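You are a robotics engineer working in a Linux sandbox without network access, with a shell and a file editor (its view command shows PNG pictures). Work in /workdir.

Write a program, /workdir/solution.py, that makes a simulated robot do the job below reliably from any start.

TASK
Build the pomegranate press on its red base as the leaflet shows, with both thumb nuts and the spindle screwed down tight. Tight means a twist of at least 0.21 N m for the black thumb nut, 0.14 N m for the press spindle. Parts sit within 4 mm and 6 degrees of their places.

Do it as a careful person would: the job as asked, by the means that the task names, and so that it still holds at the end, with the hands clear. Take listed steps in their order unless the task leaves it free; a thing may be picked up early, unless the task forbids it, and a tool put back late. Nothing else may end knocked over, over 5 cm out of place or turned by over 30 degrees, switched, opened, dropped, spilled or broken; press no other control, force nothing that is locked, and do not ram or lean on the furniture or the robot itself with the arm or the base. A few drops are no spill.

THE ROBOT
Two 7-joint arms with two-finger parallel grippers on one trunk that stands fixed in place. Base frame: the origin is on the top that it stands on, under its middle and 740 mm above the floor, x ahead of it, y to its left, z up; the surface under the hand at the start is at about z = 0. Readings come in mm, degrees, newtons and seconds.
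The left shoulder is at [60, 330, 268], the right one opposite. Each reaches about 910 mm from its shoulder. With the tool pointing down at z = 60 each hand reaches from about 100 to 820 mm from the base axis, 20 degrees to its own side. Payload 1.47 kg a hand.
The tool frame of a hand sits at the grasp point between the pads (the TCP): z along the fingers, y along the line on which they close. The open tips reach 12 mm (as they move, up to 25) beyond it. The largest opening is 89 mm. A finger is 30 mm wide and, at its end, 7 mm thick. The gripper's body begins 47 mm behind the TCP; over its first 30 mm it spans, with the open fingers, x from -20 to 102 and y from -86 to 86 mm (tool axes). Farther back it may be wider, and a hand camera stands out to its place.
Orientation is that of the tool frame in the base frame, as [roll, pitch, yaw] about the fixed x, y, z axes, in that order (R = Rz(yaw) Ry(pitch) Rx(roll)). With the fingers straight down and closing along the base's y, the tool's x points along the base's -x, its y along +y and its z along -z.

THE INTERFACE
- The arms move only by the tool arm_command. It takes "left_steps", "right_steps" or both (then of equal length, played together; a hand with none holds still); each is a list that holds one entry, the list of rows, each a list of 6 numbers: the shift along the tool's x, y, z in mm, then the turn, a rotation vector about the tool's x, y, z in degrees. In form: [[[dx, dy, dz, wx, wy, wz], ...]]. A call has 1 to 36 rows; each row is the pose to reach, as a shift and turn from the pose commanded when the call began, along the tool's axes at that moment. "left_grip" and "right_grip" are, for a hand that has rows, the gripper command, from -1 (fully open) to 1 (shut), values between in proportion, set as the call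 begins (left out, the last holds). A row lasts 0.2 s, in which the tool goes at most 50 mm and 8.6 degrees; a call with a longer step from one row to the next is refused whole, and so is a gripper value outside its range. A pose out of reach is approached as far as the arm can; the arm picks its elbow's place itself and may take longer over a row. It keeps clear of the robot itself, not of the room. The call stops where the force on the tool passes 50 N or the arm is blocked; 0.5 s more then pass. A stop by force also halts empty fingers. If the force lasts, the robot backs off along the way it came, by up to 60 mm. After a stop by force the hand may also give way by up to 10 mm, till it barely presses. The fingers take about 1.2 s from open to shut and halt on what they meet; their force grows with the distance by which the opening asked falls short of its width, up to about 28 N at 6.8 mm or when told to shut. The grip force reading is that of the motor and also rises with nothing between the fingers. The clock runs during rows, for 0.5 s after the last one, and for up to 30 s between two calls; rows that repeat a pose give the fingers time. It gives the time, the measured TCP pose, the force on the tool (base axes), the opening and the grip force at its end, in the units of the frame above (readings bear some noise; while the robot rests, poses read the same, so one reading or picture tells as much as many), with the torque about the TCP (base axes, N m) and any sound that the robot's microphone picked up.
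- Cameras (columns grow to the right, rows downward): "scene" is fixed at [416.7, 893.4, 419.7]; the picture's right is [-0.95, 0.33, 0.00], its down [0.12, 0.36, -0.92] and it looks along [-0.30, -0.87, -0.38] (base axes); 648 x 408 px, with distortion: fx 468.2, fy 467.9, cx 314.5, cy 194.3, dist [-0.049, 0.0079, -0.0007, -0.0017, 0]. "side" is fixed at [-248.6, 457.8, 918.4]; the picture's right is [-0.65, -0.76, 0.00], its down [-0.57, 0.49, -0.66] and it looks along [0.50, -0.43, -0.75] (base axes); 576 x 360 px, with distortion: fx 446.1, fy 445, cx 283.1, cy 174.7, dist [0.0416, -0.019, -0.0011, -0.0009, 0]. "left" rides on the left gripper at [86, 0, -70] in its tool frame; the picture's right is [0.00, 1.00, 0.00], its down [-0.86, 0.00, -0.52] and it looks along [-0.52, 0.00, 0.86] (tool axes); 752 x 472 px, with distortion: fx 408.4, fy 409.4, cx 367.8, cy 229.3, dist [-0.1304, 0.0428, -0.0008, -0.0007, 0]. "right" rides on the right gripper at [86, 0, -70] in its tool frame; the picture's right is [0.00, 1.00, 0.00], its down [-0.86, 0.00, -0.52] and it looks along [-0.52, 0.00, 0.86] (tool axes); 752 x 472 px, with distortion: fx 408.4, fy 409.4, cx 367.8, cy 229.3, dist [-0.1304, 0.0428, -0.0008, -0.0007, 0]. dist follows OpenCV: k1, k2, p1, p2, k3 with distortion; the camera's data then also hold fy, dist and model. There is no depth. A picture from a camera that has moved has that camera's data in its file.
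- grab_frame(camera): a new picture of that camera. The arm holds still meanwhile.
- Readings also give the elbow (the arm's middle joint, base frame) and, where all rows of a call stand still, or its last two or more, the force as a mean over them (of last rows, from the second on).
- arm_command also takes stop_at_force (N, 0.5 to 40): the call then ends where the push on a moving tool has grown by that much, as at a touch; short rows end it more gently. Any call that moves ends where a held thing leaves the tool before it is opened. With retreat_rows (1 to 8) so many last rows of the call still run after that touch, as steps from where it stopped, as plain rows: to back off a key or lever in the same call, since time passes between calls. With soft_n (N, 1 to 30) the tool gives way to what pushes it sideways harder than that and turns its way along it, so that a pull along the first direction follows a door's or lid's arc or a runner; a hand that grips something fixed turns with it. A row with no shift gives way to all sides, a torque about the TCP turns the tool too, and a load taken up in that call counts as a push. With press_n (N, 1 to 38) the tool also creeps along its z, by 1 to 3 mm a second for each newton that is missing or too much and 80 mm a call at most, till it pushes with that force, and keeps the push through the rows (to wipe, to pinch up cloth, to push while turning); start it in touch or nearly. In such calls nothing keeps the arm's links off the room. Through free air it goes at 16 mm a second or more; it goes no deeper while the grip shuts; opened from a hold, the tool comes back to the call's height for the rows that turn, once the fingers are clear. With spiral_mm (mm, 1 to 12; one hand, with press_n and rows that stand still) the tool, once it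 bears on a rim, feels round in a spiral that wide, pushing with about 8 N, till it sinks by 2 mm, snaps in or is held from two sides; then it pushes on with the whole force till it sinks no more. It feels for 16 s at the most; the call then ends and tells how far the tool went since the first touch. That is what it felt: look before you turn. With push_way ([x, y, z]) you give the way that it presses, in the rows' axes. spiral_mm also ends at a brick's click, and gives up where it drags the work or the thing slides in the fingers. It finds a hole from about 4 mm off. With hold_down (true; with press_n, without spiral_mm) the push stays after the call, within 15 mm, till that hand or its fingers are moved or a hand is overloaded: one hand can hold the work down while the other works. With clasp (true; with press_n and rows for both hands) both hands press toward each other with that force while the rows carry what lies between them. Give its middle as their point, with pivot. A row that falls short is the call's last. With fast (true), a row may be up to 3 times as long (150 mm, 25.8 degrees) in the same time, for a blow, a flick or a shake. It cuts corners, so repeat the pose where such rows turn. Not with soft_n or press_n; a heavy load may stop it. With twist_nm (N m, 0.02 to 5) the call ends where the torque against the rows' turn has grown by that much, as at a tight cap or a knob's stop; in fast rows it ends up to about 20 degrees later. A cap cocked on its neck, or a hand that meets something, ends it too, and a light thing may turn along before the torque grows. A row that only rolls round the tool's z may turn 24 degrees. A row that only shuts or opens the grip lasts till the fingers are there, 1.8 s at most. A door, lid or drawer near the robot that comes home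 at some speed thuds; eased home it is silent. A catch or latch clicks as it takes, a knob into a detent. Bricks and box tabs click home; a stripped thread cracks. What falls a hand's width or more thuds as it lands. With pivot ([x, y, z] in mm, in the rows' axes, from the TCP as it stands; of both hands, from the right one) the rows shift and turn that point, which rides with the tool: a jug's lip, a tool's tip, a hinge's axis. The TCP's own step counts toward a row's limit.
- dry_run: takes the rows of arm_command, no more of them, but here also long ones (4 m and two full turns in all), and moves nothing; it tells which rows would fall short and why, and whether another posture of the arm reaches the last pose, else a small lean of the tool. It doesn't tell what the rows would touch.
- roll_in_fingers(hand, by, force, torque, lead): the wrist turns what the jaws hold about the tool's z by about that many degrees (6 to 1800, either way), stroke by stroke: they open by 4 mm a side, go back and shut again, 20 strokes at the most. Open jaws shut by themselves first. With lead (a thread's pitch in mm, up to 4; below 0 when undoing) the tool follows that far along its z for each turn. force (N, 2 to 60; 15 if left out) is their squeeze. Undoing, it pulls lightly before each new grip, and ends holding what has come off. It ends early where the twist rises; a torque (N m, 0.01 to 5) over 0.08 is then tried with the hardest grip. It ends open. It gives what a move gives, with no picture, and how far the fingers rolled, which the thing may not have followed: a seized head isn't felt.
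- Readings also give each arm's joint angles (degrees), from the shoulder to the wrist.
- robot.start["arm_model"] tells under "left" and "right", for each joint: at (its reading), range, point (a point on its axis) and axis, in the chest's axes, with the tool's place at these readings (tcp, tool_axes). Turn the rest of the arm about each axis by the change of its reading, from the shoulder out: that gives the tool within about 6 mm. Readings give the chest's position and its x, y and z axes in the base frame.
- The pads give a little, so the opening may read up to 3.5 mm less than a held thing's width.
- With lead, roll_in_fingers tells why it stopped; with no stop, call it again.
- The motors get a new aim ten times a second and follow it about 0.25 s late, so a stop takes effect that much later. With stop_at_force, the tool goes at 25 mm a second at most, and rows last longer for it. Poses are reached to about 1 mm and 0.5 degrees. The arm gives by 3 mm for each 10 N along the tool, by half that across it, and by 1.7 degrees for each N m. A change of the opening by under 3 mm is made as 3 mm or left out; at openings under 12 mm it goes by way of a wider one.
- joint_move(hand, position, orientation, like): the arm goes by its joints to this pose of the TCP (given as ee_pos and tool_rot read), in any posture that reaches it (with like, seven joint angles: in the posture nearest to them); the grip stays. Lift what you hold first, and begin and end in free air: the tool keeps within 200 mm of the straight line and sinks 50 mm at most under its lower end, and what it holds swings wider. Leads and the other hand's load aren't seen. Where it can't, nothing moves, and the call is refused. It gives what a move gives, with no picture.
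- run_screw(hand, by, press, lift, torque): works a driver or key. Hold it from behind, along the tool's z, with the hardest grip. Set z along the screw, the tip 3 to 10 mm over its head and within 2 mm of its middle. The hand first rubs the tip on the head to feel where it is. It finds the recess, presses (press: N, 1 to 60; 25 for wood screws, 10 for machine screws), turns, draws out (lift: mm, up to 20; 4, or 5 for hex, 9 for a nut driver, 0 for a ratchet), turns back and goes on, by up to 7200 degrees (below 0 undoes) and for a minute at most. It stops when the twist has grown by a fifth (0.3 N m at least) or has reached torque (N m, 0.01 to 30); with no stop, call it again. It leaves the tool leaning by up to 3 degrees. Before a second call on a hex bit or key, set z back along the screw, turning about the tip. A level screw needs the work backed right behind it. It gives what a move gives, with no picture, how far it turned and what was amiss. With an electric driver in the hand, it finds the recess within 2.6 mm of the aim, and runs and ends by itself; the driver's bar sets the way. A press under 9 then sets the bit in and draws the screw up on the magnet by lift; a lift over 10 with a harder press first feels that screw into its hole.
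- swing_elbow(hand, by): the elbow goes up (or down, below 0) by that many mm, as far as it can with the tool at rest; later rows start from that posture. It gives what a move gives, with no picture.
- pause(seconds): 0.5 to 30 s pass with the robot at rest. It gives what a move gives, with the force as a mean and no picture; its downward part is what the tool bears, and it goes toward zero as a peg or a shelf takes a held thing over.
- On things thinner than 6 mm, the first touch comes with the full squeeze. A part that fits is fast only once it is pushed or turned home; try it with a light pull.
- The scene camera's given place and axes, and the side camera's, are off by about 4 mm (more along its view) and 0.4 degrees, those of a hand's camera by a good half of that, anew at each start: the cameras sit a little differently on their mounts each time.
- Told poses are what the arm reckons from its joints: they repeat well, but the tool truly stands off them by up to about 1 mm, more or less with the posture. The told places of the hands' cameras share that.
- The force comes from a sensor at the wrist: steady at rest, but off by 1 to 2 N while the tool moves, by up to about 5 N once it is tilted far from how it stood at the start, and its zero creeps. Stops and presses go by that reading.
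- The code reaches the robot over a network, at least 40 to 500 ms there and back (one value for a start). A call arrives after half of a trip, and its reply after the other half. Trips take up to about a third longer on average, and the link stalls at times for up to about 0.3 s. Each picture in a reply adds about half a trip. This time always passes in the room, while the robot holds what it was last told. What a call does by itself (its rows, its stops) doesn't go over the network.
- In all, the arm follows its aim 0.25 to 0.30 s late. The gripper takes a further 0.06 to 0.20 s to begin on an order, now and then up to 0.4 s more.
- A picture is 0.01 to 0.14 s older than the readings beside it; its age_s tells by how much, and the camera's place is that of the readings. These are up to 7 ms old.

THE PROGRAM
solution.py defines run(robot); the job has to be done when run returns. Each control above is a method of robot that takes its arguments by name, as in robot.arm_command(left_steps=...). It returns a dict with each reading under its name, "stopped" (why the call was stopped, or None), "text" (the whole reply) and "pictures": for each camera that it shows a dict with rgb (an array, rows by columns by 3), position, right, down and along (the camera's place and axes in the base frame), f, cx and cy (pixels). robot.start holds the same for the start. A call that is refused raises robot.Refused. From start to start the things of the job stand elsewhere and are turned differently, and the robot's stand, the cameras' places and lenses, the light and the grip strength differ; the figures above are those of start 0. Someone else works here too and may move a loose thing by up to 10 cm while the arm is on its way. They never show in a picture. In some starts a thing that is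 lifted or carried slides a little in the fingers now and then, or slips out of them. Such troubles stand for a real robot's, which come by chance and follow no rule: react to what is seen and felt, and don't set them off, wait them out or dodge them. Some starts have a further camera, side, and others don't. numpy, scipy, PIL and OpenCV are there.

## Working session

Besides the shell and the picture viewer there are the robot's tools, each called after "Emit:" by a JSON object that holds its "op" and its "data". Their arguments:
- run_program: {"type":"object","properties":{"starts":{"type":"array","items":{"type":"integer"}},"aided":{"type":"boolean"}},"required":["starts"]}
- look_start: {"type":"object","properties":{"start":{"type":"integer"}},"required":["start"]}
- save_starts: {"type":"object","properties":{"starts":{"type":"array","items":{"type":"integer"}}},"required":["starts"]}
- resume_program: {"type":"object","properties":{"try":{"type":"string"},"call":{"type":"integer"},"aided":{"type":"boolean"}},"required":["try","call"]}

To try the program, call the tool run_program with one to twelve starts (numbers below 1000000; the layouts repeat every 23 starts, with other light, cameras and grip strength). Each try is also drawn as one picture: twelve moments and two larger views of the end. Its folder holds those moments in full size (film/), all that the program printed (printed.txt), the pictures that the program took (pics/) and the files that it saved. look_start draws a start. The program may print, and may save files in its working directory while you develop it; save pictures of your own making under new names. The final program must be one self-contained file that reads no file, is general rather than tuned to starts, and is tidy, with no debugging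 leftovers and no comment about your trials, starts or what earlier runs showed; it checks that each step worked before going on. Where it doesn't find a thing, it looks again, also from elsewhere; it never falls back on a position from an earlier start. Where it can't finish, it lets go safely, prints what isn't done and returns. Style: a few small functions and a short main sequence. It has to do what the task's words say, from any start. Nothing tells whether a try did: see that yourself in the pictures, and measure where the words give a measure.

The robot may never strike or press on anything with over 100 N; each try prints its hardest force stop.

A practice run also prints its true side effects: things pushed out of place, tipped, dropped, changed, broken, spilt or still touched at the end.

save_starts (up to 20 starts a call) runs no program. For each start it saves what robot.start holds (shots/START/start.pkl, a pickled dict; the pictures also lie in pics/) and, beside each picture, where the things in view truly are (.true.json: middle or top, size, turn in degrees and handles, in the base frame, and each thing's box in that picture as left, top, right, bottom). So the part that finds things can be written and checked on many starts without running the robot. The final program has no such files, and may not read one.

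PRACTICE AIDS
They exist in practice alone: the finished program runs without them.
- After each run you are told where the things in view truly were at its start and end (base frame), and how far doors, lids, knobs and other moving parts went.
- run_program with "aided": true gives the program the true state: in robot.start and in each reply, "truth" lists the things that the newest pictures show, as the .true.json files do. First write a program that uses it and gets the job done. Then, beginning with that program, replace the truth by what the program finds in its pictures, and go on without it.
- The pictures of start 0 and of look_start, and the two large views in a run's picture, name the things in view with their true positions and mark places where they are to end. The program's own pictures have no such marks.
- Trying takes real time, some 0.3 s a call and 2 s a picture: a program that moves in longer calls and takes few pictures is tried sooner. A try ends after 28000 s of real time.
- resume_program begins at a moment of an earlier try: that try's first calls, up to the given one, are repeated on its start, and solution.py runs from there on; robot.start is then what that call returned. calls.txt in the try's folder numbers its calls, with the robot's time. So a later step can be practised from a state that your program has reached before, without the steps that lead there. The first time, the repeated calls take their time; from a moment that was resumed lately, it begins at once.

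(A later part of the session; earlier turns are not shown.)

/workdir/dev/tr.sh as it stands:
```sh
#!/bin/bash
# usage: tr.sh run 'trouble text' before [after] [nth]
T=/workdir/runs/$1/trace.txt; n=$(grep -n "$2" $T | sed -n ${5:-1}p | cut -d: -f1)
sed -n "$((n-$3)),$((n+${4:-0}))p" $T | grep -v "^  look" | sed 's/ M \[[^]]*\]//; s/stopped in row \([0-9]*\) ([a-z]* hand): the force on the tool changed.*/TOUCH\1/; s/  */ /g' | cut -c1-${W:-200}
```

Emit:
{"op": "run_program", "data": {"starts": [1,2,3,5,7,9,12,14,16,19,21,18], "aided": true}}

```text
start 1: the program ran to its end; ended at 1360 s after 821 calls; force stops 0; side effects: none; picture: runs/019_start1/film.png
truly, at the start (base frame, mm): red press base middle [255.0, 122.0, 97.0], turned -90.0 degrees; steel juice beaker middle [77.0, -190.0, 26.0], turned -153.0 degrees; black spacer middle [427.0, -211.0, 42.0], turned 179.0 degrees; brass spacer middle [424.0, -317.0, 48.0], turned 179.0 degrees; black spacer middle [425.0, -264.0, 42.0], turned 179.0 degrees; brass spacer middle [423.0, -370.0, 48.0], turned 179.0 degrees; funnel bridge middle [314.0, 406.0, 18.0], turned 0.0 degrees; white drip spout middle [326.0, -228.0, 34.0], turned 179.0 degrees; seed basket middle [197.0, -32.0, 25.0], turned -173.0 degrees; wooden plunger middle [115.0, 58.0, 17.0], turned -170.0 degrees; red crossbar middle [315.0, 321.0, 21.0], turned 0.0 degrees; black thumb nut middle [377.0, 151.0, 9.0], turned 162.0 degrees; black thumb nut middle [376.0, 37.0, 9.0], turned -160.0 degrees; press spindle middle [324.0, -343.0, 46.0], turned -91.0 degrees; leaflet middle [523.0, 99.0, 133.0], turned -91.0 degrees; bar rest middle [315.0, 366.0, 7.0], turned 0.0 degrees
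truly, at the end (base frame, mm): red press base middle [255.0, 122.0, 97.0], turned -90.0 degrees; steel juice beaker middle [255.0, 123.0, 46.0], turned -124.0 degrees; black spacer middle [256.0, 201.0, 53.0], turned 29.0 degrees; brass spacer middle [256.0, 200.0, 133.0], turned 179.0 degrees; black spacer middle [254.0, 45.0, 53.0], turned 39.0 degrees; brass spacer middle [254.0, 44.0, 133.0], turned 129.0 degrees; funnel bridge middle [255.0, 122.0, 90.0], turned -91.0 degrees; white drip spout middle [255.0, 122.0, 91.0], turned 128.0 degrees; seed basket middle [256.0, 123.0, 124.0], turned 146.0 degrees; wooden plunger middle [256.0, 123.0, 148.0], turned 110.0 degrees; red crossbar middle [256.0, 122.0, 179.0], turned -91.0 degrees; black thumb nut middle [256.0, 200.0, 195.0], turned -48.0 degrees; black thumb nut middle [255.0, 44.0, 195.0], turned 59.0 degrees; press spindle middle [256.0, 122.0, 192.0], turned 110.0 degrees; rock salt jar middle [270.0, 595.0, 74.0], turned 180.0 degrees; peppercorn jar middle [365.0, 595.0, 74.0], turned 180.0 degrees
juice beaker: in place
black spacer: in place
black spacer: in place
funnel bridge: in place
drip spout: in place
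seed basket: in place
plunger: in place
brass spacer: in place
brass spacer: in place
crossbar: in place
thumb nut: in place
thumb nut: in place
spindle: in place
The press is built.

start 2: the program ran to its end; ended at 1745 s after 858 calls; force stops 0; side effects: none; picture: runs/019_start2/film.png
truly, at the start (base frame, mm): red press base middle [245.0, 104.0, 97.0], turned -84.0 degrees; steel juice beaker middle [64.0, -200.0, 26.0], turned -162.0 degrees; black spacer middle [365.0, -216.0, 42.0], turned 176.0 degrees; brass spacer middle [359.0, -322.0, 48.0], turned 176.0 degrees; black spacer middle [362.0, -269.0, 42.0], turned 176.0 degrees; brass spacer middle [355.0, -375.0, 48.0], turned 176.0 degrees; funnel bridge middle [258.0, 395.0, 18.0], turned 16.0 degrees; white drip spout middle [264.0, -230.0, 34.0], turned 176.0 degrees; seed basket middle [102.0, 57.0, 25.0], turned 177.0 degrees; wooden plunger middle [125.0, 138.0, 17.0], turned 152.0 degrees; red crossbar middle [281.0, 313.0, 21.0], turned 16.0 degrees; black thumb nut middle [355.0, 148.0, 9.0], turned 169.0 degrees; black thumb nut middle [359.0, 96.0, 9.0], turned -167.0 degrees; press spindle middle [257.0, -344.0, 46.0], turned -94.0 degrees; leaflet middle [512.0, 80.0, 133.0], turned -93.0 degrees; bar rest middle [269.0, 357.0, 7.0], turned 16.0 degrees
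truly, at the end (base frame, mm): red press base middle [245.0, 104.0, 97.0], turned -84.0 degrees; steel juice beaker middle [245.0, 104.0, 46.0], turned -126.0 degrees; black spacer middle [236.0, 182.0, 53.0], turned 53.0 degrees; brass spacer middle [237.0, 182.0, 133.0], turned -164.0 degrees; black spacer middle [253.0, 27.0, 53.0], turned 54.0 degrees; brass spacer middle [254.0, 27.0, 133.0], turned 133.0 degrees; funnel bridge middle [245.0, 104.0, 90.0], turned -84.0 degrees; white drip spout middle [244.0, 105.0, 91.0], turned -118.0 degrees; seed basket middle [245.0, 105.0, 124.0], turned 74.0 degrees; wooden plunger middle [244.0, 106.0, 148.0], turned -52.0 degrees; red crossbar middle [245.0, 105.0, 179.0], turned 96.0 degrees; black thumb nut middle [237.0, 182.0, 195.0], turned -62.0 degrees; black thumb nut middle [254.0, 27.0, 195.0], turned -141.0 degrees; press spindle middle [245.0, 105.0, 192.0], turned 117.0 degrees; rock salt jar middle [270.0, 595.0, 74.0], turned 180.0 degrees; peppercorn jar middle [365.0, 595.0, 74.0], turned 180.0 degrees
juice beaker: in place
black spacer: in place
black spacer: in place
funnel bridge: in place
drip spout: carrying it was stopped
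drip spout: in place
seed basket: in place
plunger: in place
brass spacer: in place
brass spacer: in place
crossbar: in place
thumb nut: in place
thumb nut: lifting it was stopped
thumb nut: in place
spindle: in place
The press is built.

start 3: the program ran to its end; ended at 1342 s after 797 calls; force stops 0; side effects: none; picture: runs/019_start3/film.png
truly, at the start (base frame, mm): red press base middle [308.0, 170.0, 97.0], turned -101.0 degrees; steel juice beaker middle [106.0, -70.0, 26.0], turned -170.0 degrees; black spacer middle [448.0, -162.0, 42.0], turned -175.0 degrees; brass spacer middle [457.0, -268.0, 48.0], turned -175.0 degrees; black spacer middle [453.0, -215.0, 42.0], turned -175.0 degrees; brass spacer middle [461.0, -321.0, 48.0], turned -175.0 degrees; funnel bridge middle [227.0, 440.0, 18.0], turned 9.0 degrees; white drip spout middle [350.0, -191.0, 34.0], turned -175.0 degrees; seed basket middle [164.0, 84.0, 25.0], turned -170.0 degrees; wooden plunger middle [155.0, 200.0, 17.0], turned 144.0 degrees; red crossbar middle [240.0, 356.0, 21.0], turned 9.0 degrees; black thumb nut middle [415.0, 220.0, 9.0], turned -180.0 degrees; black thumb nut middle [415.0, 150.0, 9.0], turned -180.0 degrees; press spindle middle [360.0, -305.0, 46.0], turned -85.0 degrees; steel mill crown middle [415.0, 550.0, 25.0], turned -180.0 degrees; steel mill crown middle [320.0, 550.0, 25.0], turned -180.0 degrees
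truly, at the end (base frame, mm): red press base middle [308.0, 170.0, 97.0], turned -101.0 degrees; steel juice beaker middle [308.0, 170.0, 46.0], turned -111.0 degrees; black spacer middle [322.0, 247.0, 53.0], turned 36.0 degrees; brass spacer middle [323.0, 247.0, 133.0], turned 164.0 degrees; black spacer middle [293.0, 93.0, 53.0], turned 37.0 degrees; brass spacer middle [293.0, 94.0, 133.0], turned 132.0 degrees; funnel bridge middle [308.0, 170.0, 90.0], turned -101.0 degrees; white drip spout middle [308.0, 170.0, 91.0], turned 163.0 degrees; seed basket middle [309.0, 170.0, 124.0], turned 70.0 degrees; wooden plunger middle [309.0, 169.0, 148.0], turned -127.0 degrees; red crossbar middle [307.0, 171.0, 179.0], turned 79.0 degrees; black thumb nut middle [322.0, 247.0, 195.0], turned -50.0 degrees; black thumb nut middle [293.0, 94.0, 195.0], turned -171.0 degrees; press spindle middle [307.0, 171.0, 193.0], turned 99.0 degrees; rock salt jar middle [320.0, 645.0, 74.0], turned -180.0 degrees; steel mill crown middle [320.0, 550.0, 25.0], turned -180.0 degrees
juice beaker: in place
black spacer: in place
black spacer: in place
funnel bridge: in place
drip spout: in place
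seed basket: in place
plunger: in place
brass spacer: in place
brass spacer: in place
crossbar: in place
thumb nut: in place
thumb nut: in place
spindle: in place
The press is built.

start 5: the program ran to its end; ended at 1643 s after 845 calls; force stops 0; side effects: none; picture: runs/019_start5/film.png
truly, at the start (base frame, mm): red press base middle [244.0, 113.0, 97.0], turned -95.0 degrees; steel juice beaker middle [157.0, -233.0, 26.0], turned -149.0 degrees; black spacer middle [372.0, -208.0, 42.0], turned -178.0 degrees; brass spacer middle [376.0, -314.0, 48.0], turned -178.0 degrees; black spacer middle [374.0, -261.0, 42.0], turned -178.0 degrees; brass spacer middle [379.0, -367.0, 48.0], turned -178.0 degrees; funnel bridge middle [245.0, 371.0, 18.0], turned 2.0 degrees; white drip spout middle [273.0, -232.0, 34.0], turned -178.0 degrees; seed basket middle [119.0, 65.0, 25.0], turned 171.0 degrees; wooden plunger middle [115.0, 166.0, 17.0], turned 154.0 degrees; red crossbar middle [248.0, 286.0, 21.0], turned 2.0 degrees; black thumb nut middle [380.0, 235.0, 9.0], turned -169.0 degrees; black thumb nut middle [344.0, 176.0, 9.0], turned -179.0 degrees; press spindle middle [278.0, -347.0, 46.0], turned -88.0 degrees; leaflet middle [517.0, 147.0, 133.0], turned -92.0 degrees; steel mill crown middle [365.0, 500.0, 25.0], turned -180.0 degrees
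truly, at the end (base frame, mm): red press base middle [244.0, 113.0, 97.0], turned -96.0 degrees; steel juice beaker middle [244.0, 114.0, 46.0], turned 95.0 degrees; black spacer middle [251.0, 191.0, 53.0], turned 44.0 degrees; brass spacer middle [251.0, 192.0, 133.0], turned 170.0 degrees; black spacer middle [236.0, 36.0, 53.0], turned 38.0 degrees; brass spacer middle [236.0, 35.0, 133.0], turned 137.0 degrees; funnel bridge middle [244.0, 113.0, 90.0], turned -96.0 degrees; white drip spout middle [245.0, 113.0, 91.0], turned 127.0 degrees; seed basket middle [245.0, 112.0, 124.0], turned -115.0 degrees; wooden plunger middle [245.0, 111.0, 148.0], turned 149.0 degrees; red crossbar middle [244.0, 114.0, 179.0], turned 84.0 degrees; black thumb nut middle [236.0, 36.0, 195.0], turned 66.0 degrees; black thumb nut middle [251.0, 191.0, 195.0], turned -102.0 degrees; press spindle middle [244.0, 114.0, 193.0], turned 105.0 degrees; rock salt jar middle [270.0, 595.0, 74.0], turned -180.0 degrees; peppercorn jar middle [365.0, 595.0, 74.0], turned -180.0 degrees
juice beaker: in place
black spacer: in place
black spacer: in place
funnel bridge: in place
drip spout: in place
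seed basket: in place
plunger: in place
brass spacer: in place
brass spacer: in place
crossbar: in place
thumb nut: in place
thumb nut: in place
spindle: in place
The press is built.

start 7: the program crashed; ended at 2703 s after 1556 calls; force stops 0; side effects: pp spindle is still touched; picture: runs/019_start7/film.png
truly, at the start (base frame, mm): red press base middle [256.0, 90.0, 97.0], turned -101.0 degrees; steel juice beaker middle [99.0, -224.0, 26.0], turned -173.0 degrees; black spacer middle [376.0, -198.0, 42.0], turned 178.0 degrees; brass spacer middle [372.0, -304.0, 48.0], turned 178.0 degrees; black spacer middle [374.0, -251.0, 42.0], turned 178.0 degrees; brass spacer middle [370.0, -357.0, 48.0], turned 178.0 degrees; funnel bridge middle [257.0, 358.0, 18.0], turned -32.0 degrees; white drip spout middle [276.0, -214.0, 34.0], turned 178.0 degrees; seed basket middle [95.0, 77.0, 25.0], turned 151.0 degrees; wooden plunger middle [90.0, 161.0, 17.0], turned -177.0 degrees; red crossbar middle [213.0, 285.0, 21.0], turned -32.0 degrees; black thumb nut middle [375.0, 212.0, 9.0], turned 177.0 degrees; black thumb nut middle [376.0, 77.0, 9.0], turned 177.0 degrees; press spindle middle [271.0, -329.0, 46.0], turned -92.0 degrees; steel mill crown middle [365.0, 500.0, 25.0], turned -180.0 degrees; leaflet middle [518.0, 153.0, 133.0], turned -93.0 degrees
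truly, at the end (base frame, mm): red press base middle [256.0, 90.0, 97.0], turned -101.0 degrees; steel juice beaker middle [256.0, 91.0, 46.0], turned -94.0 degrees; black spacer middle [271.0, 167.0, 53.0], turned -94.0 degrees; brass spacer middle [271.0, 167.0, 133.0], turned 177.0 degrees; black spacer middle [241.0, 13.0, 53.0], turned 36.0 degrees; brass spacer middle [241.0, 14.0, 133.0], turned 121.0 degrees; funnel bridge middle [256.0, 90.0, 90.0], turned -101.0 degrees; white drip spout middle [256.0, 90.0, 91.0], turned -113.0 degrees; seed basket middle [256.0, 90.0, 124.0], turned 180.0 degrees; wooden plunger middle [256.0, 90.0, 148.0], turned -109.0 degrees; red crossbar middle [256.0, 90.0, 179.0], turned -101.0 degrees; black thumb nut middle [271.0, 167.0, 195.0], turned -174.0 degrees; black thumb nut middle [241.0, 14.0, 195.0], turned 17.0 degrees; press spindle middle [256.0, 91.0, 264.0], turned 109.0 degrees; rock salt jar middle [270.0, 595.0, 74.0], turned -180.0 degrees; leaflet middle [518.0, 153.0, 133.0], turned -93.0 degrees
juice beaker: in place
black spacer: it does not go into its place
black spacer: in place
black spacer: in place
funnel bridge: in place
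drip spout: in place
seed basket: in place
plunger: in place
brass spacer: in place
brass spacer: in place
crossbar: it has slid in the fingers
crossbar: it does not go into its place
crossbar: it does not go into its place
crossbar: it does not go into its place
crossbar: lifting it was stopped
crossbar: in place
thumb nut: in place
thumb nut: in place
spindle: it has slid in the fingers
Traceback (most recent call last):
  File "solution.py", line 1177, in run
    try: _run(robot)
         ~~~~^^^^^^^
  File "solution.py", line 1115, in run
    while bench.todo and fit_part(bench, bench.todo[0]):
                         ~~~~~~~~^^^^^^^^^^^^^^^^^^^^^^
  File "solution.py", line 1103, in fit_part
    job.run()
    ~~~~~~~^^
  File "solution.py", line 1071, in run
    self.carry()
    ~~~~~~~~~~^^
  File "solution.py", line 913, in carry
    if not arm.swing(at_height(self.place @ self.grasp, self.top), bench.obstacles(arm)):
           ~~~~~~~~~^^^^^^^^^^^^^^^^^^^^^^^^^^^^^^^^^^^^^^^^^^^^^^^^^^^^^^^^^^^^^^^^^^^^
  File "solution.py", line 632, in swing
    return self.follow(next(filter(self.can_follow, ways), ways[0])) and self.move(T)
           ~~~~~~~~~~~^^^^^^^^^^^^^^^^^^^^^^^^^^^^^^^^^^^^^^^^^^^^^^
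  File "solution.py", line 1146, in g
    w = _who(); r = f(*a, **k); after(w, r, *a, **k); return r
                                ~~~~~^^^^^^^^^^^^^^^
  File "solution.py", line 1148, in <lambda>
    _wrap(Arm, 'follow', lambda w, r, s, *a, **k: _show(s, w))
                                                  ~~~~~^^^^^^
  File "solution.py", line 1138, in _show
    if r['t'] > 2700: raise SystemError('too long')
                      ^^^^^^^^^^^^^^^^^^^^^^^^^^^^^
SystemError: too long

start 9: the program ran to its end; ended at 1665 s after 981 calls; force stops 0; side effects: none; picture: runs/019_start9/film.png
truly, at the start (base frame, mm): red press base middle [241.0, 117.0, 97.0], turned -88.0 degrees; steel juice beaker middle [155.0, -258.0, 26.0], turned -165.0 degrees; black spacer middle [367.0, -192.0, 42.0], turned 180.0 degrees; brass spacer middle [366.0, -298.0, 48.0], turned 180.0 degrees; black spacer middle [367.0, -245.0, 42.0], turned 180.0 degrees; brass spacer middle [366.0, -351.0, 48.0], turned 180.0 degrees; funnel bridge middle [222.0, 404.0, 18.0], turned 11.0 degrees; white drip spout middle [267.0, -211.0, 34.0], turned 180.0 degrees; seed basket middle [85.0, 64.0, 25.0], turned 166.0 degrees; wooden plunger middle [126.0, 197.0, 17.0], turned -153.0 degrees; red crossbar middle [238.0, 320.0, 21.0], turned 11.0 degrees; black thumb nut middle [357.0, 225.0, 9.0], turned 171.0 degrees; black thumb nut middle [358.0, 172.0, 9.0], turned -179.0 degrees; press spindle middle [266.0, -326.0, 46.0], turned -90.0 degrees; leaflet middle [513.0, 95.0, 133.0], turned -90.0 degrees; bar rest middle [229.0, 365.0, 7.0], turned 11.0 degrees
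truly, at the end (base frame, mm): red press base middle [241.0, 117.0, 97.0], turned -88.0 degrees; steel juice beaker middle [241.0, 116.0, 46.0], turned -53.0 degrees; black spacer middle [239.0, 195.0, 53.0], turned 51.0 degrees; brass spacer middle [239.0, 195.0, 133.0], turned -171.0 degrees; black spacer middle [243.0, 38.0, 53.0], turned 41.0 degrees; brass spacer middle [243.0, 39.0, 133.0], turned 134.0 degrees; funnel bridge middle [241.0, 116.0, 90.0], turned -88.0 degrees; white drip spout middle [241.0, 115.0, 91.0], turned -98.0 degrees; seed basket middle [242.0, 114.0, 124.0], turned 149.0 degrees; wooden plunger middle [241.0, 115.0, 148.0], turned 161.0 degrees; red crossbar middle [241.0, 117.0, 179.0], turned -88.0 degrees; black thumb nut middle [244.0, 39.0, 195.0], turned 172.0 degrees; black thumb nut middle [238.0, 195.0, 195.0], turned -165.0 degrees; press spindle middle [241.0, 117.0, 192.0], turned 112.0 degrees; rock salt jar middle [270.0, 595.0, 74.0], turned 180.0 degrees; peppercorn jar middle [365.0, 595.0, 74.0], turned 180.0 degrees
juice beaker: in place
black spacer: in place
black spacer: in place
funnel bridge: in place
drip spout: in place
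seed basket: in place
plunger: it is not where it was
plunger: in place
brass spacer: in place
brass spacer: in place
crossbar: it does not go into its place
crossbar: in place
thumb nut: in place
thumb nut: in place
spindle: in place
The press is built.

start 12: the program ran to its end; ended at 1598 s after 821 calls; force stops 0; side effects: none; picture: runs/019_start12/film.png
truly, at the start (base frame, mm): red press base middle [297.0, 148.0, 97.0], turned -96.0 degrees; steel juice beaker middle [107.0, -158.0, 26.0], turned -154.0 degrees; black spacer middle [423.0, -176.0, 42.0], turned 176.0 degrees; brass spacer middle [415.0, -282.0, 48.0], turned 176.0 degrees; black spacer middle [419.0, -229.0, 42.0], turned 176.0 degrees; brass spacer middle [411.0, -335.0, 48.0], turned 176.0 degrees; funnel bridge middle [260.0, 438.0, 18.0], turned -17.0 degrees; white drip spout middle [322.0, -189.0, 34.0], turned 176.0 degrees; seed basket middle [119.0, 125.0, 25.0], turned -157.0 degrees; wooden plunger middle [149.0, 206.0, 17.0], turned 171.0 degrees; red crossbar middle [235.0, 357.0, 21.0], turned -17.0 degrees; black thumb nut middle [374.0, 310.0, 9.0], turned 167.0 degrees; black thumb nut middle [408.0, 119.0, 9.0], turned 154.0 degrees; press spindle middle [313.0, -303.0, 46.0], turned -94.0 degrees; steel mill crown middle [415.0, 550.0, 25.0], turned 180.0 degrees; steel mill crown middle [320.0, 550.0, 25.0], turned 180.0 degrees
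truly, at the end (base frame, mm): red press base middle [297.0, 148.0, 97.0], turned -96.0 degrees; steel juice beaker middle [298.0, 149.0, 46.0], turned -151.0 degrees; black spacer middle [306.0, 226.0, 53.0], turned 48.0 degrees; brass spacer middle [306.0, 226.0, 133.0], turned -179.0 degrees; black spacer middle [289.0, 71.0, 53.0], turned 40.0 degrees; brass spacer middle [288.0, 70.0, 133.0], turned 119.0 degrees; funnel bridge middle [298.0, 147.0, 90.0], turned -96.0 degrees; white drip spout middle [299.0, 147.0, 91.0], turned -120.0 degrees; seed basket middle [299.0, 147.0, 124.0], turned -34.0 degrees; wooden plunger middle [299.0, 147.0, 148.0], turned -74.0 degrees; red crossbar middle [297.0, 149.0, 179.0], turned 84.0 degrees; black thumb nut middle [306.0, 226.0, 195.0], turned -148.0 degrees; black thumb nut middle [289.0, 71.0, 195.0], turned -31.0 degrees; press spindle middle [297.0, 149.0, 193.0], turned 104.0 degrees; rock salt jar middle [320.0, 645.0, 74.0], turned 180.0 degrees; steel mill crown middle [320.0, 550.0, 25.0], turned 180.0 degrees
juice beaker: in place
black spacer: in place
black spacer: in place
funnel bridge: in place
drip spout: in place
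seed basket: in place
plunger: in place
brass spacer: in place
brass spacer: in place
crossbar: in place
thumb nut: in place
thumb nut: in place
spindle: in place
The press is built.

start 14: the program ran to its end; ended at 1367 s after 874 calls; force stops 0; side effects: none; picture: runs/019_start14/film.png
truly, at the start (base frame, mm): red press base middle [243.0, 141.0, 97.0], turned -91.0 degrees; steel juice beaker middle [40.0, -142.0, 26.0], turned -175.0 degrees; black spacer middle [358.0, -176.0, 42.0], turned -180.0 degrees; brass spacer middle [359.0, -282.0, 48.0], turned -180.0 degrees; black spacer middle [358.0, -229.0, 42.0], turned -180.0 degrees; brass spacer middle [359.0, -335.0, 48.0], turned -180.0 degrees; funnel bridge middle [319.0, 403.0, 18.0], turned -10.0 degrees; white drip spout middle [258.0, -196.0, 34.0], turned -180.0 degrees; seed basket middle [96.0, 81.0, 25.0], turned -172.0 degrees; wooden plunger middle [115.0, 187.0, 17.0], turned 164.0 degrees; red crossbar middle [304.0, 320.0, 21.0], turned -10.0 degrees; black thumb nut middle [374.0, 163.0, 9.0], turned 179.0 degrees; black thumb nut middle [359.0, 106.0, 9.0], turned 160.0 degrees; press spindle middle [259.0, -311.0, 46.0], turned -90.0 degrees; leaflet middle [530.0, 28.0, 133.0], turned -89.0 degrees; steel mill crown middle [365.0, 500.0, 25.0], turned 180.0 degrees
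truly, at the end (base frame, mm): red press base middle [243.0, 141.0, 97.0], turned -91.0 degrees; steel juice beaker middle [243.0, 143.0, 46.0], turned -176.0 degrees; black spacer middle [245.0, 220.0, 53.0], turned 46.0 degrees; brass spacer middle [246.0, 220.0, 133.0], turned -174.0 degrees; black spacer middle [241.0, 63.0, 53.0], turned 46.0 degrees; brass spacer middle [241.0, 64.0, 133.0], turned 135.0 degrees; funnel bridge middle [243.0, 142.0, 90.0], turned -91.0 degrees; white drip spout middle [243.0, 142.0, 91.0], turned 149.0 degrees; seed basket middle [244.0, 143.0, 124.0], turned -93.0 degrees; wooden plunger middle [244.0, 142.0, 148.0], turned -138.0 degrees; red crossbar middle [243.0, 141.0, 179.0], turned 88.0 degrees; black thumb nut middle [245.0, 219.0, 195.0], turned 34.0 degrees; black thumb nut middle [242.0, 63.0, 195.0], turned -12.0 degrees; press spindle middle [243.0, 141.0, 192.0], turned 109.0 degrees; rock salt jar middle [270.0, 595.0, 74.0], turned 180.0 degrees; peppercorn jar middle [365.0, 595.0, 74.0], turned 180.0 degrees
juice beaker: in place
black spacer: in place
black spacer: in place
funnel bridge: in place
drip spout: in place
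seed basket: in place
plunger: in place
brass spacer: in place
brass spacer: in place
crossbar: in place
thumb nut: in place
thumb nut: in place
spindle: in place
The press is built.

start 16: the program ran to its end; ended at 2190 s after 1013 calls; force stops 0; side effects: none; picture: runs/019_start16/film.png
truly, at the start (base frame, mm): red press base middle [251.0, 97.0, 97.0], turned -84.0 degrees; steel juice beaker middle [136.0, -158.0, 26.0], turned 146.0 degrees; black spacer middle [352.0, -190.0, 42.0], turned -178.0 degrees; brass spacer middle [357.0, -296.0, 48.0], turned -178.0 degrees; black spacer middle [355.0, -243.0, 42.0], turned -178.0 degrees; brass spacer middle [359.0, -349.0, 48.0], turned -178.0 degrees; funnel bridge middle [292.0, 385.0, 18.0], turned -1.0 degrees; white drip spout middle [253.0, -215.0, 34.0], turned -178.0 degrees; seed basket middle [122.0, 69.0, 25.0], turned 164.0 degrees; wooden plunger middle [127.0, 201.0, 17.0], turned 177.0 degrees; red crossbar middle [291.0, 300.0, 21.0], turned -1.0 degrees; black thumb nut middle [377.0, 159.0, 9.0], turned -179.0 degrees; black thumb nut middle [351.0, 68.0, 9.0], turned -171.0 degrees; press spindle middle [258.0, -329.0, 46.0], turned -88.0 degrees; steel mill crown middle [365.0, 500.0, 25.0], turned -180.0 degrees; leaflet middle [524.0, 13.0, 133.0], turned -88.0 degrees
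truly, at the end (base frame, mm): red press base middle [251.0, 97.0, 97.0], turned -84.0 degrees; steel juice beaker middle [250.0, 97.0, 46.0], turned 173.0 degrees; black spacer middle [243.0, 175.0, 53.0], turned 54.0 degrees; brass spacer middle [243.0, 175.0, 133.0], turned -167.0 degrees; black spacer middle [259.0, 19.0, 53.0], turned 53.0 degrees; brass spacer middle [259.0, 20.0, 133.0], turned -166.0 degrees; funnel bridge middle [251.0, 97.0, 90.0], turned -84.0 degrees; white drip spout middle [252.0, 96.0, 91.0], turned 178.0 degrees; seed basket middle [252.0, 96.0, 124.0], turned 143.0 degrees; wooden plunger middle [253.0, 95.0, 148.0], turned 138.0 degrees; red crossbar middle [251.0, 96.0, 179.0], turned 96.0 degrees; black thumb nut middle [243.0, 175.0, 195.0], turned -54.0 degrees; black thumb nut middle [259.0, 19.0, 195.0], turned -135.0 degrees; press spindle middle [251.0, 96.0, 192.0], turned 106.0 degrees; rock salt jar middle [270.0, 595.0, 74.0], turned -180.0 degrees; peppercorn jar middle [365.0, 595.0, 74.0], turned -180.0 degrees
juice beaker: in place
black spacer: in place
black spacer: in place
funnel bridge: it does not go into its place
funnel bridge: in place
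drip spout: in place
seed basket: in place
plunger: in place
brass spacer: in place
brass spacer: lifting it was stopped
brass spacer: in place
crossbar: in place
thumb nut: in place
thumb nut: in place
spindle: in place
The press is built.

start 19: the program ran to its end; ended at 1597 s after 966 calls; force stops 0; side effects: none; picture: runs/019_start19/film.png
truly, at the start (base frame, mm): red press base middle [241.0, 108.0, 97.0], turned -95.0 degrees; steel juice beaker middle [138.0, -107.0, 26.0], turned -161.0 degrees; black spacer middle [378.0, -218.0, 42.0], turned -177.0 degrees; brass spacer middle [384.0, -324.0, 48.0], turned -177.0 degrees; black spacer middle [381.0, -271.0, 42.0], turned -177.0 degrees; brass spacer middle [388.0, -377.0, 48.0], turned -177.0 degrees; funnel bridge middle [292.0, 359.0, 18.0], turned 4.0 degrees; white drip spout middle [279.0, -244.0, 34.0], turned -177.0 degrees; seed basket middle [116.0, 68.0, 25.0], turned -176.0 degrees; wooden plunger middle [104.0, 172.0, 17.0], turned -147.0 degrees; red crossbar middle [299.0, 274.0, 21.0], turned 4.0 degrees; black thumb nut middle [369.0, 194.0, 9.0], turned 146.0 degrees; black thumb nut middle [344.0, 63.0, 9.0], turned 173.0 degrees; press spindle middle [286.0, -359.0, 46.0], turned -87.0 degrees; leaflet middle [510.0, 42.0, 133.0], turned -91.0 degrees; bar rest middle [295.0, 319.0, 7.0], turned 4.0 degrees
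truly, at the end (base frame, mm): red press base middle [241.0, 108.0, 97.0], turned -95.0 degrees; steel juice beaker middle [241.0, 108.0, 46.0], turned -92.0 degrees; black spacer middle [248.0, 185.0, 53.0], turned 48.0 degrees; brass spacer middle [249.0, 186.0, 133.0], turned -179.0 degrees; black spacer middle [235.0, 30.0, 53.0], turned 39.0 degrees; brass spacer middle [234.0, 31.0, 133.0], turned 129.0 degrees; funnel bridge middle [241.0, 109.0, 90.0], turned -95.0 degrees; white drip spout middle [242.0, 108.0, 91.0], turned 128.0 degrees; seed basket middle [242.0, 107.0, 124.0], turned -160.0 degrees; wooden plunger middle [242.0, 107.0, 148.0], turned 2.0 degrees; red crossbar middle [242.0, 109.0, 179.0], turned 85.0 degrees; black thumb nut middle [248.0, 186.0, 195.0], turned -79.0 degrees; black thumb nut middle [235.0, 30.0, 195.0], turned -101.0 degrees; press spindle middle [242.0, 109.0, 193.0], turned 105.0 degrees; rock salt jar middle [270.0, 595.0, 74.0], turned 180.0 degrees; peppercorn jar middle [365.0, 595.0, 74.0], turned 180.0 degrees
juice beaker: in place
black spacer: in place
black spacer: in place
funnel bridge: in place
drip spout: in place
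seed basket: in place
plunger: in place
brass spacer: in place
brass spacer: in place
crossbar: it does not go into its place
crossbar: in place
thumb nut: in place
thumb nut: in place
spindle: in place
The press is built.

start 21: the program ran to its end; ended at 1767 s after 1023 calls; force stops 0; side effects: none; picture: runs/019_start21/film.png
truly, at the start (base frame, mm): red press base middle [241.0, 138.0, 97.0], turned -93.0 degrees; steel juice beaker middle [166.0, -197.0, 26.0], turned 174.0 degrees; black spacer middle [415.0, -215.0, 42.0], turned 178.0 degrees; brass spacer middle [410.0, -321.0, 48.0], turned 178.0 degrees; black spacer middle [412.0, -268.0, 42.0], turned 178.0 degrees; brass spacer middle [408.0, -374.0, 48.0], turned 178.0 degrees; funnel bridge middle [327.0, 399.0, 18.0], turned -11.0 degrees; white drip spout middle [314.0, -231.0, 34.0], turned 178.0 degrees; seed basket middle [129.0, 42.0, 25.0], turned -161.0 degrees; wooden plunger middle [100.0, 201.0, 17.0], turned -170.0 degrees; red crossbar middle [311.0, 316.0, 21.0], turned -11.0 degrees; black thumb nut middle [347.0, 183.0, 9.0], turned -154.0 degrees; black thumb nut middle [356.0, 43.0, 9.0], turned 165.0 degrees; press spindle middle [309.0, -346.0, 46.0], turned -92.0 degrees; leaflet middle [520.0, 99.0, 133.0], turned -90.0 degrees; steel mill crown middle [365.0, 500.0, 25.0], turned 180.0 degrees
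truly, at the end (base frame, mm): red press base middle [242.0, 138.0, 97.0], turned -94.0 degrees; steel juice beaker middle [242.0, 138.0, 46.0], turned 40.0 degrees; black spacer middle [246.0, 216.0, 53.0], turned 24.0 degrees; brass spacer middle [247.0, 216.0, 133.0], turned 175.0 degrees; black spacer middle [237.0, 61.0, 53.0], turned 35.0 degrees; brass spacer middle [237.0, 61.0, 133.0], turned 124.0 degrees; funnel bridge middle [242.0, 138.0, 90.0], turned -94.0 degrees; white drip spout middle [241.0, 138.0, 91.0], turned -106.0 degrees; seed basket middle [241.0, 137.0, 124.0], turned 125.0 degrees; wooden plunger middle [241.0, 138.0, 148.0], turned -46.0 degrees; red crossbar middle [242.0, 137.0, 179.0], turned -94.0 degrees; black thumb nut middle [246.0, 216.0, 195.0], turned -37.0 degrees; black thumb nut middle [237.0, 60.0, 195.0], turned 19.0 degrees; press spindle middle [242.0, 137.0, 192.0], turned 106.0 degrees; rock salt jar middle [270.0, 595.0, 74.0], turned 180.0 degrees; steel mill crown middle [270.0, 500.0, 25.0], turned 180.0 degrees
juice beaker: in place
black spacer: in place
black spacer: in place
funnel bridge: in place
drip spout: in place
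seed basket: in place
plunger: in place
brass spacer: in place
brass spacer: in place
crossbar: it does not go into its place
crossbar: in place
thumb nut: in place
thumb nut: in place
spindle: in place
The press is built.

start 18: the program ran to its end; ended at 1220 s after 663 calls; force stops 0; side effects: none; picture: runs/019_start18/film.png
truly, at the start (base frame, mm): red press base middle [270.0, 128.0, 97.0], turned -93.0 degrees; steel juice beaker middle [66.0, -145.0, 26.0], turned 167.0 degrees; black spacer middle [351.0, -200.0, 42.0], turned -174.0 degrees; brass spacer middle [361.0, -305.0, 48.0], turned -174.0 degrees; black spacer middle [356.0, -253.0, 42.0], turned -174.0 degrees; brass spacer middle [366.0, -358.0, 48.0], turned -174.0 degrees; funnel bridge middle [270.0, 370.0, 18.0], turned -2.0 degrees; white drip spout middle [253.0, -229.0, 34.0], turned -174.0 degrees; seed basket middle [127.0, 52.0, 25.0], turned 171.0 degrees; wooden plunger middle [91.0, 180.0, 17.0], turned -167.0 degrees; red crossbar middle [267.0, 285.0, 21.0], turned -2.0 degrees; black thumb nut middle [369.0, 209.0, 9.0], turned 169.0 degrees; black thumb nut middle [367.0, 158.0, 9.0], turned 169.0 degrees; press spindle middle [264.0, -344.0, 46.0], turned -84.0 degrees; leaflet middle [518.0, 105.0, 133.0], turned -88.0 degrees; steel mill crown middle [365.0, 500.0, 25.0], turned 180.0 degrees
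truly, at the end (base frame, mm): red press base middle [270.0, 128.0, 97.0], turned -93.0 degrees; steel juice beaker middle [270.0, 129.0, 46.0], turned 144.0 degrees; black spacer middle [274.0, 206.0, 53.0], turned 44.0 degrees; brass spacer middle [274.0, 206.0, 133.0], turned -174.0 degrees; black spacer middle [266.0, 51.0, 53.0], turned 43.0 degrees; brass spacer middle [266.0, 50.0, 133.0], turned 140.0 degrees; funnel bridge middle [271.0, 128.0, 90.0], turned -93.0 degrees; white drip spout middle [270.0, 128.0, 91.0], turned -148.0 degrees; seed basket middle [270.0, 128.0, 124.0], turned 145.0 degrees; wooden plunger middle [271.0, 128.0, 148.0], turned -40.0 degrees; red crossbar middle [267.0, 285.0, 21.0], turned -2.0 degrees; black thumb nut middle [369.0, 209.0, 9.0], turned 169.0 degrees; black thumb nut middle [367.0, 158.0, 9.0], turned 169.0 degrees; press spindle middle [264.0, -344.0, 46.0], turned -84.0 degrees; rock salt jar middle [270.0, 595.0, 74.0], turned 180.0 degrees; peppercorn jar middle [365.0, 595.0, 74.0], turned 180.0 degrees
juice beaker: in place
black spacer: in place
black spacer: in place
funnel bridge: in place
drip spout: in place
seed basket: in place
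plunger: in place
brass spacer: in place
brass spacer: in place
crossbar: something is in the way of the hand
crossbar: something is in the way of the hand
crossbar: something is in the way of the hand
crossbar: something is in the way of the hand
crossbar: something is in the way of the hand
crossbar: something is in the way of the hand
Not done: crossbar, thumb nut, thumb nut, spindle
```

```bash
cd /workdir; W=215 dev/tr.sh 019_start18 'something is in the way' 12 3; grep -n '==  crossbar' runs/019_start18/trace.txt; grep -n 'stopped' runs/019_start18/trace.txt | tail -6 | cut -c1-200; grep -n 'look .* take' runs/019_start18/trace.txt | tail -14
```

```text
 fit check_press<inspect base q=0.83 [270.9 128.7 -0. ] yaw -93.4 tilt 0.0 moved [ 1. 0.4 -0. ] [ 0. 0. -0.1] true-> [-0.9 -0.7 1.5] tilt 0 yaw -93.0
 joints jump<take t=793.6 l [268.6 283.9 289.7] 178.3 w 88.8 F [0.3, -0.4, 0.4] [11, -49, 0, 144, 1, 90, 9] 
 jump<take t=794.6 l [269.1 283.9 254.5] 178.2 w 88.8 F [0.1, -0.6, 0.3] [11, -49, 0, 150, 1, 85, 9] 
 grip<take t=796.3 l [268.7 283.9 255.3] 178.2 w 36.4 F [0.2, -0.3, 0.3] [11, -49, 0, 150, 1, 85, 9] 
 take<run t=803.3 l [268.7 284.3 95.8] 178.2 w 36.4 F [0.2, -0.3, 0.4] [11, -37, 1, 172, 2, 52, 8] 
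 fit take<run crossbar q=0.87 [266.7 285.3 12.9] yaw -1.6 tilt 0.0 moved [-0.7 1.4 0.4] [-0. 0. 0.1] true-> [ 0.3 -0.3 1.1] tilt 0 yaw -2.0
 take<run t=806.7 l [267.9 285.2 63.3] 178.2 w 36.4 F [0.4, -0.3, 0.4] [11, -30, 1, 174, 2, 42, 8] 
 fit take<run crossbar q=0.89 [266.6 285.1 13.1] yaw -1.6 tilt 0.0 moved [-0.2 -0.2 0.2] [-0. 0. -0.] true-> [ 0.4 -0.1 0.9] tilt 0 yaw -2.0
 take<run t=809.8 l [268.4 285.3 51.4] 178.7 w 36.4 F [-0.1, -0.2, 1.1] [11, -27, 1, 175, 3, 38, 8] TOUCH1
##### crossbar: something is in the way of the hand 1291
 release<put_back t=810.8 l [268. 285.3 81.5] 178.7 w 36.4 F [0.2, -0.3, 0.2] [10, -35, 1, 173, 2, 48, 8] 
 release<put_back t=812.7 l [267.9 284.5 290.6] 178.7 w 36.4 F [0.0, -0.2, 0.6] [10, -49, 1, 145, 2, 90, 9] 
 grip<release t=814.3 l [267.9 284.5 290.3] 178.7 w 88.8 F [0.2, -0.3, 0.4] [10, -49, 1, 145, 2, 90, 9] 
518:==  crossbar left grasp yaw 180 lean 6 goal yaw 0
562:==  crossbar left grasp yaw 180 lean 6 goal yaw 0
603:==  crossbar left grasp yaw 180 lean 6 goal yaw 0
644:==  crossbar left grasp yaw 180 lean 6 goal yaw 0
687:==  crossbar left grasp yaw 180 lean 6 goal yaw 0
728:==  crossbar left grasp yaw 180 lean 6 goal yaw 0
533:  take<run t=809.8 l [268.4 285.3  51.4] 178.7 w 36.4 F [-0.1, -0.2, 1.1] M [0.02, 0.01, -0.03] [11, -27, 1, 175, 3, 38, 8] stopped in row 1 (left hand): the force on the tool changed by as much a
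576:  take<run t=888.9 l [268.1 284.9  51.9] 178.4 w 36.0 F [0.4, -0.4, 0.4] M [0.07, 0.06, -0.01] [10, -27, 1, 175, 3, 38, 8] stopped in row 1 (left hand): the force on the tool changed by as much as
617:  take<run t=968.0 l [268.  284.6  51.5] 178.5 w 35.6 F [-0.3, 0.0, 2.0] M [-0.03, 0.02, -0.07] [11, -27, 1, 175, 3, 38, 8] stopped in row 1 (left hand): the force on the tool changed by as much a
658:  take<run t=1050.5 l [268.6 285.   51.5] 178.2 w 36.0 F [0.3, -0.3, 1.4] M [0.01, 0.08, -0.05] [11, -27, 1, 175, 3, 38, 8] stopped in row 1 (left hand): the force on the tool changed by as much a
701:  take<run t=1131.9 l [268.2 285.3  51.3] 178.2 w 35.6 F [0.9, -0.4, 0.3] M [0.08, 0.11, -0.02] [11, -27, 1, 175, 3, 38, 7] stopped in row 1 (left hand): the force on the tool changed by as much a
742:  take<run t=1211.8 l [269.1 284.9  51.4] 178.6 w 35.6 F [0.5, -0.3, 1.1] M [0.0, 0.08, -0.03] [11, -27, 1, 175, 3, 38, 8] stopped in row 1 (left hand): the force on the tool changed by as much as
475:  look 78 take<run [ 365.7 -357.5  118. ]
478:  look 79 take<run [ 365.9 -357.5   90.1]
528:  look 86 take<run [268.9 284.3  96. ]
531:  look 87 take<run [268.1 285.2  63.6]
571:  look 96 take<run [268.6 283.6  96.5]
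574:  look 97 take<run [268.2 285.   64. ]
612:  look 106 take<run [268.8 283.8  95.8]
615:  look 107 take<run [268.  285.1  63.5]
653:  look 116 take<run [268.4 284.3  96. ]
656:  look 117 take<run [267.9 284.9  63.5]
696:  look 126 take<run [268.9 284.   96.5]
699:  look 127 take<run [268.5 285.2  63.8]
737:  look 136 take<run [269.2 283.7  96.6]
740:  look 137 take<run [268.4 285.   63.4]
```

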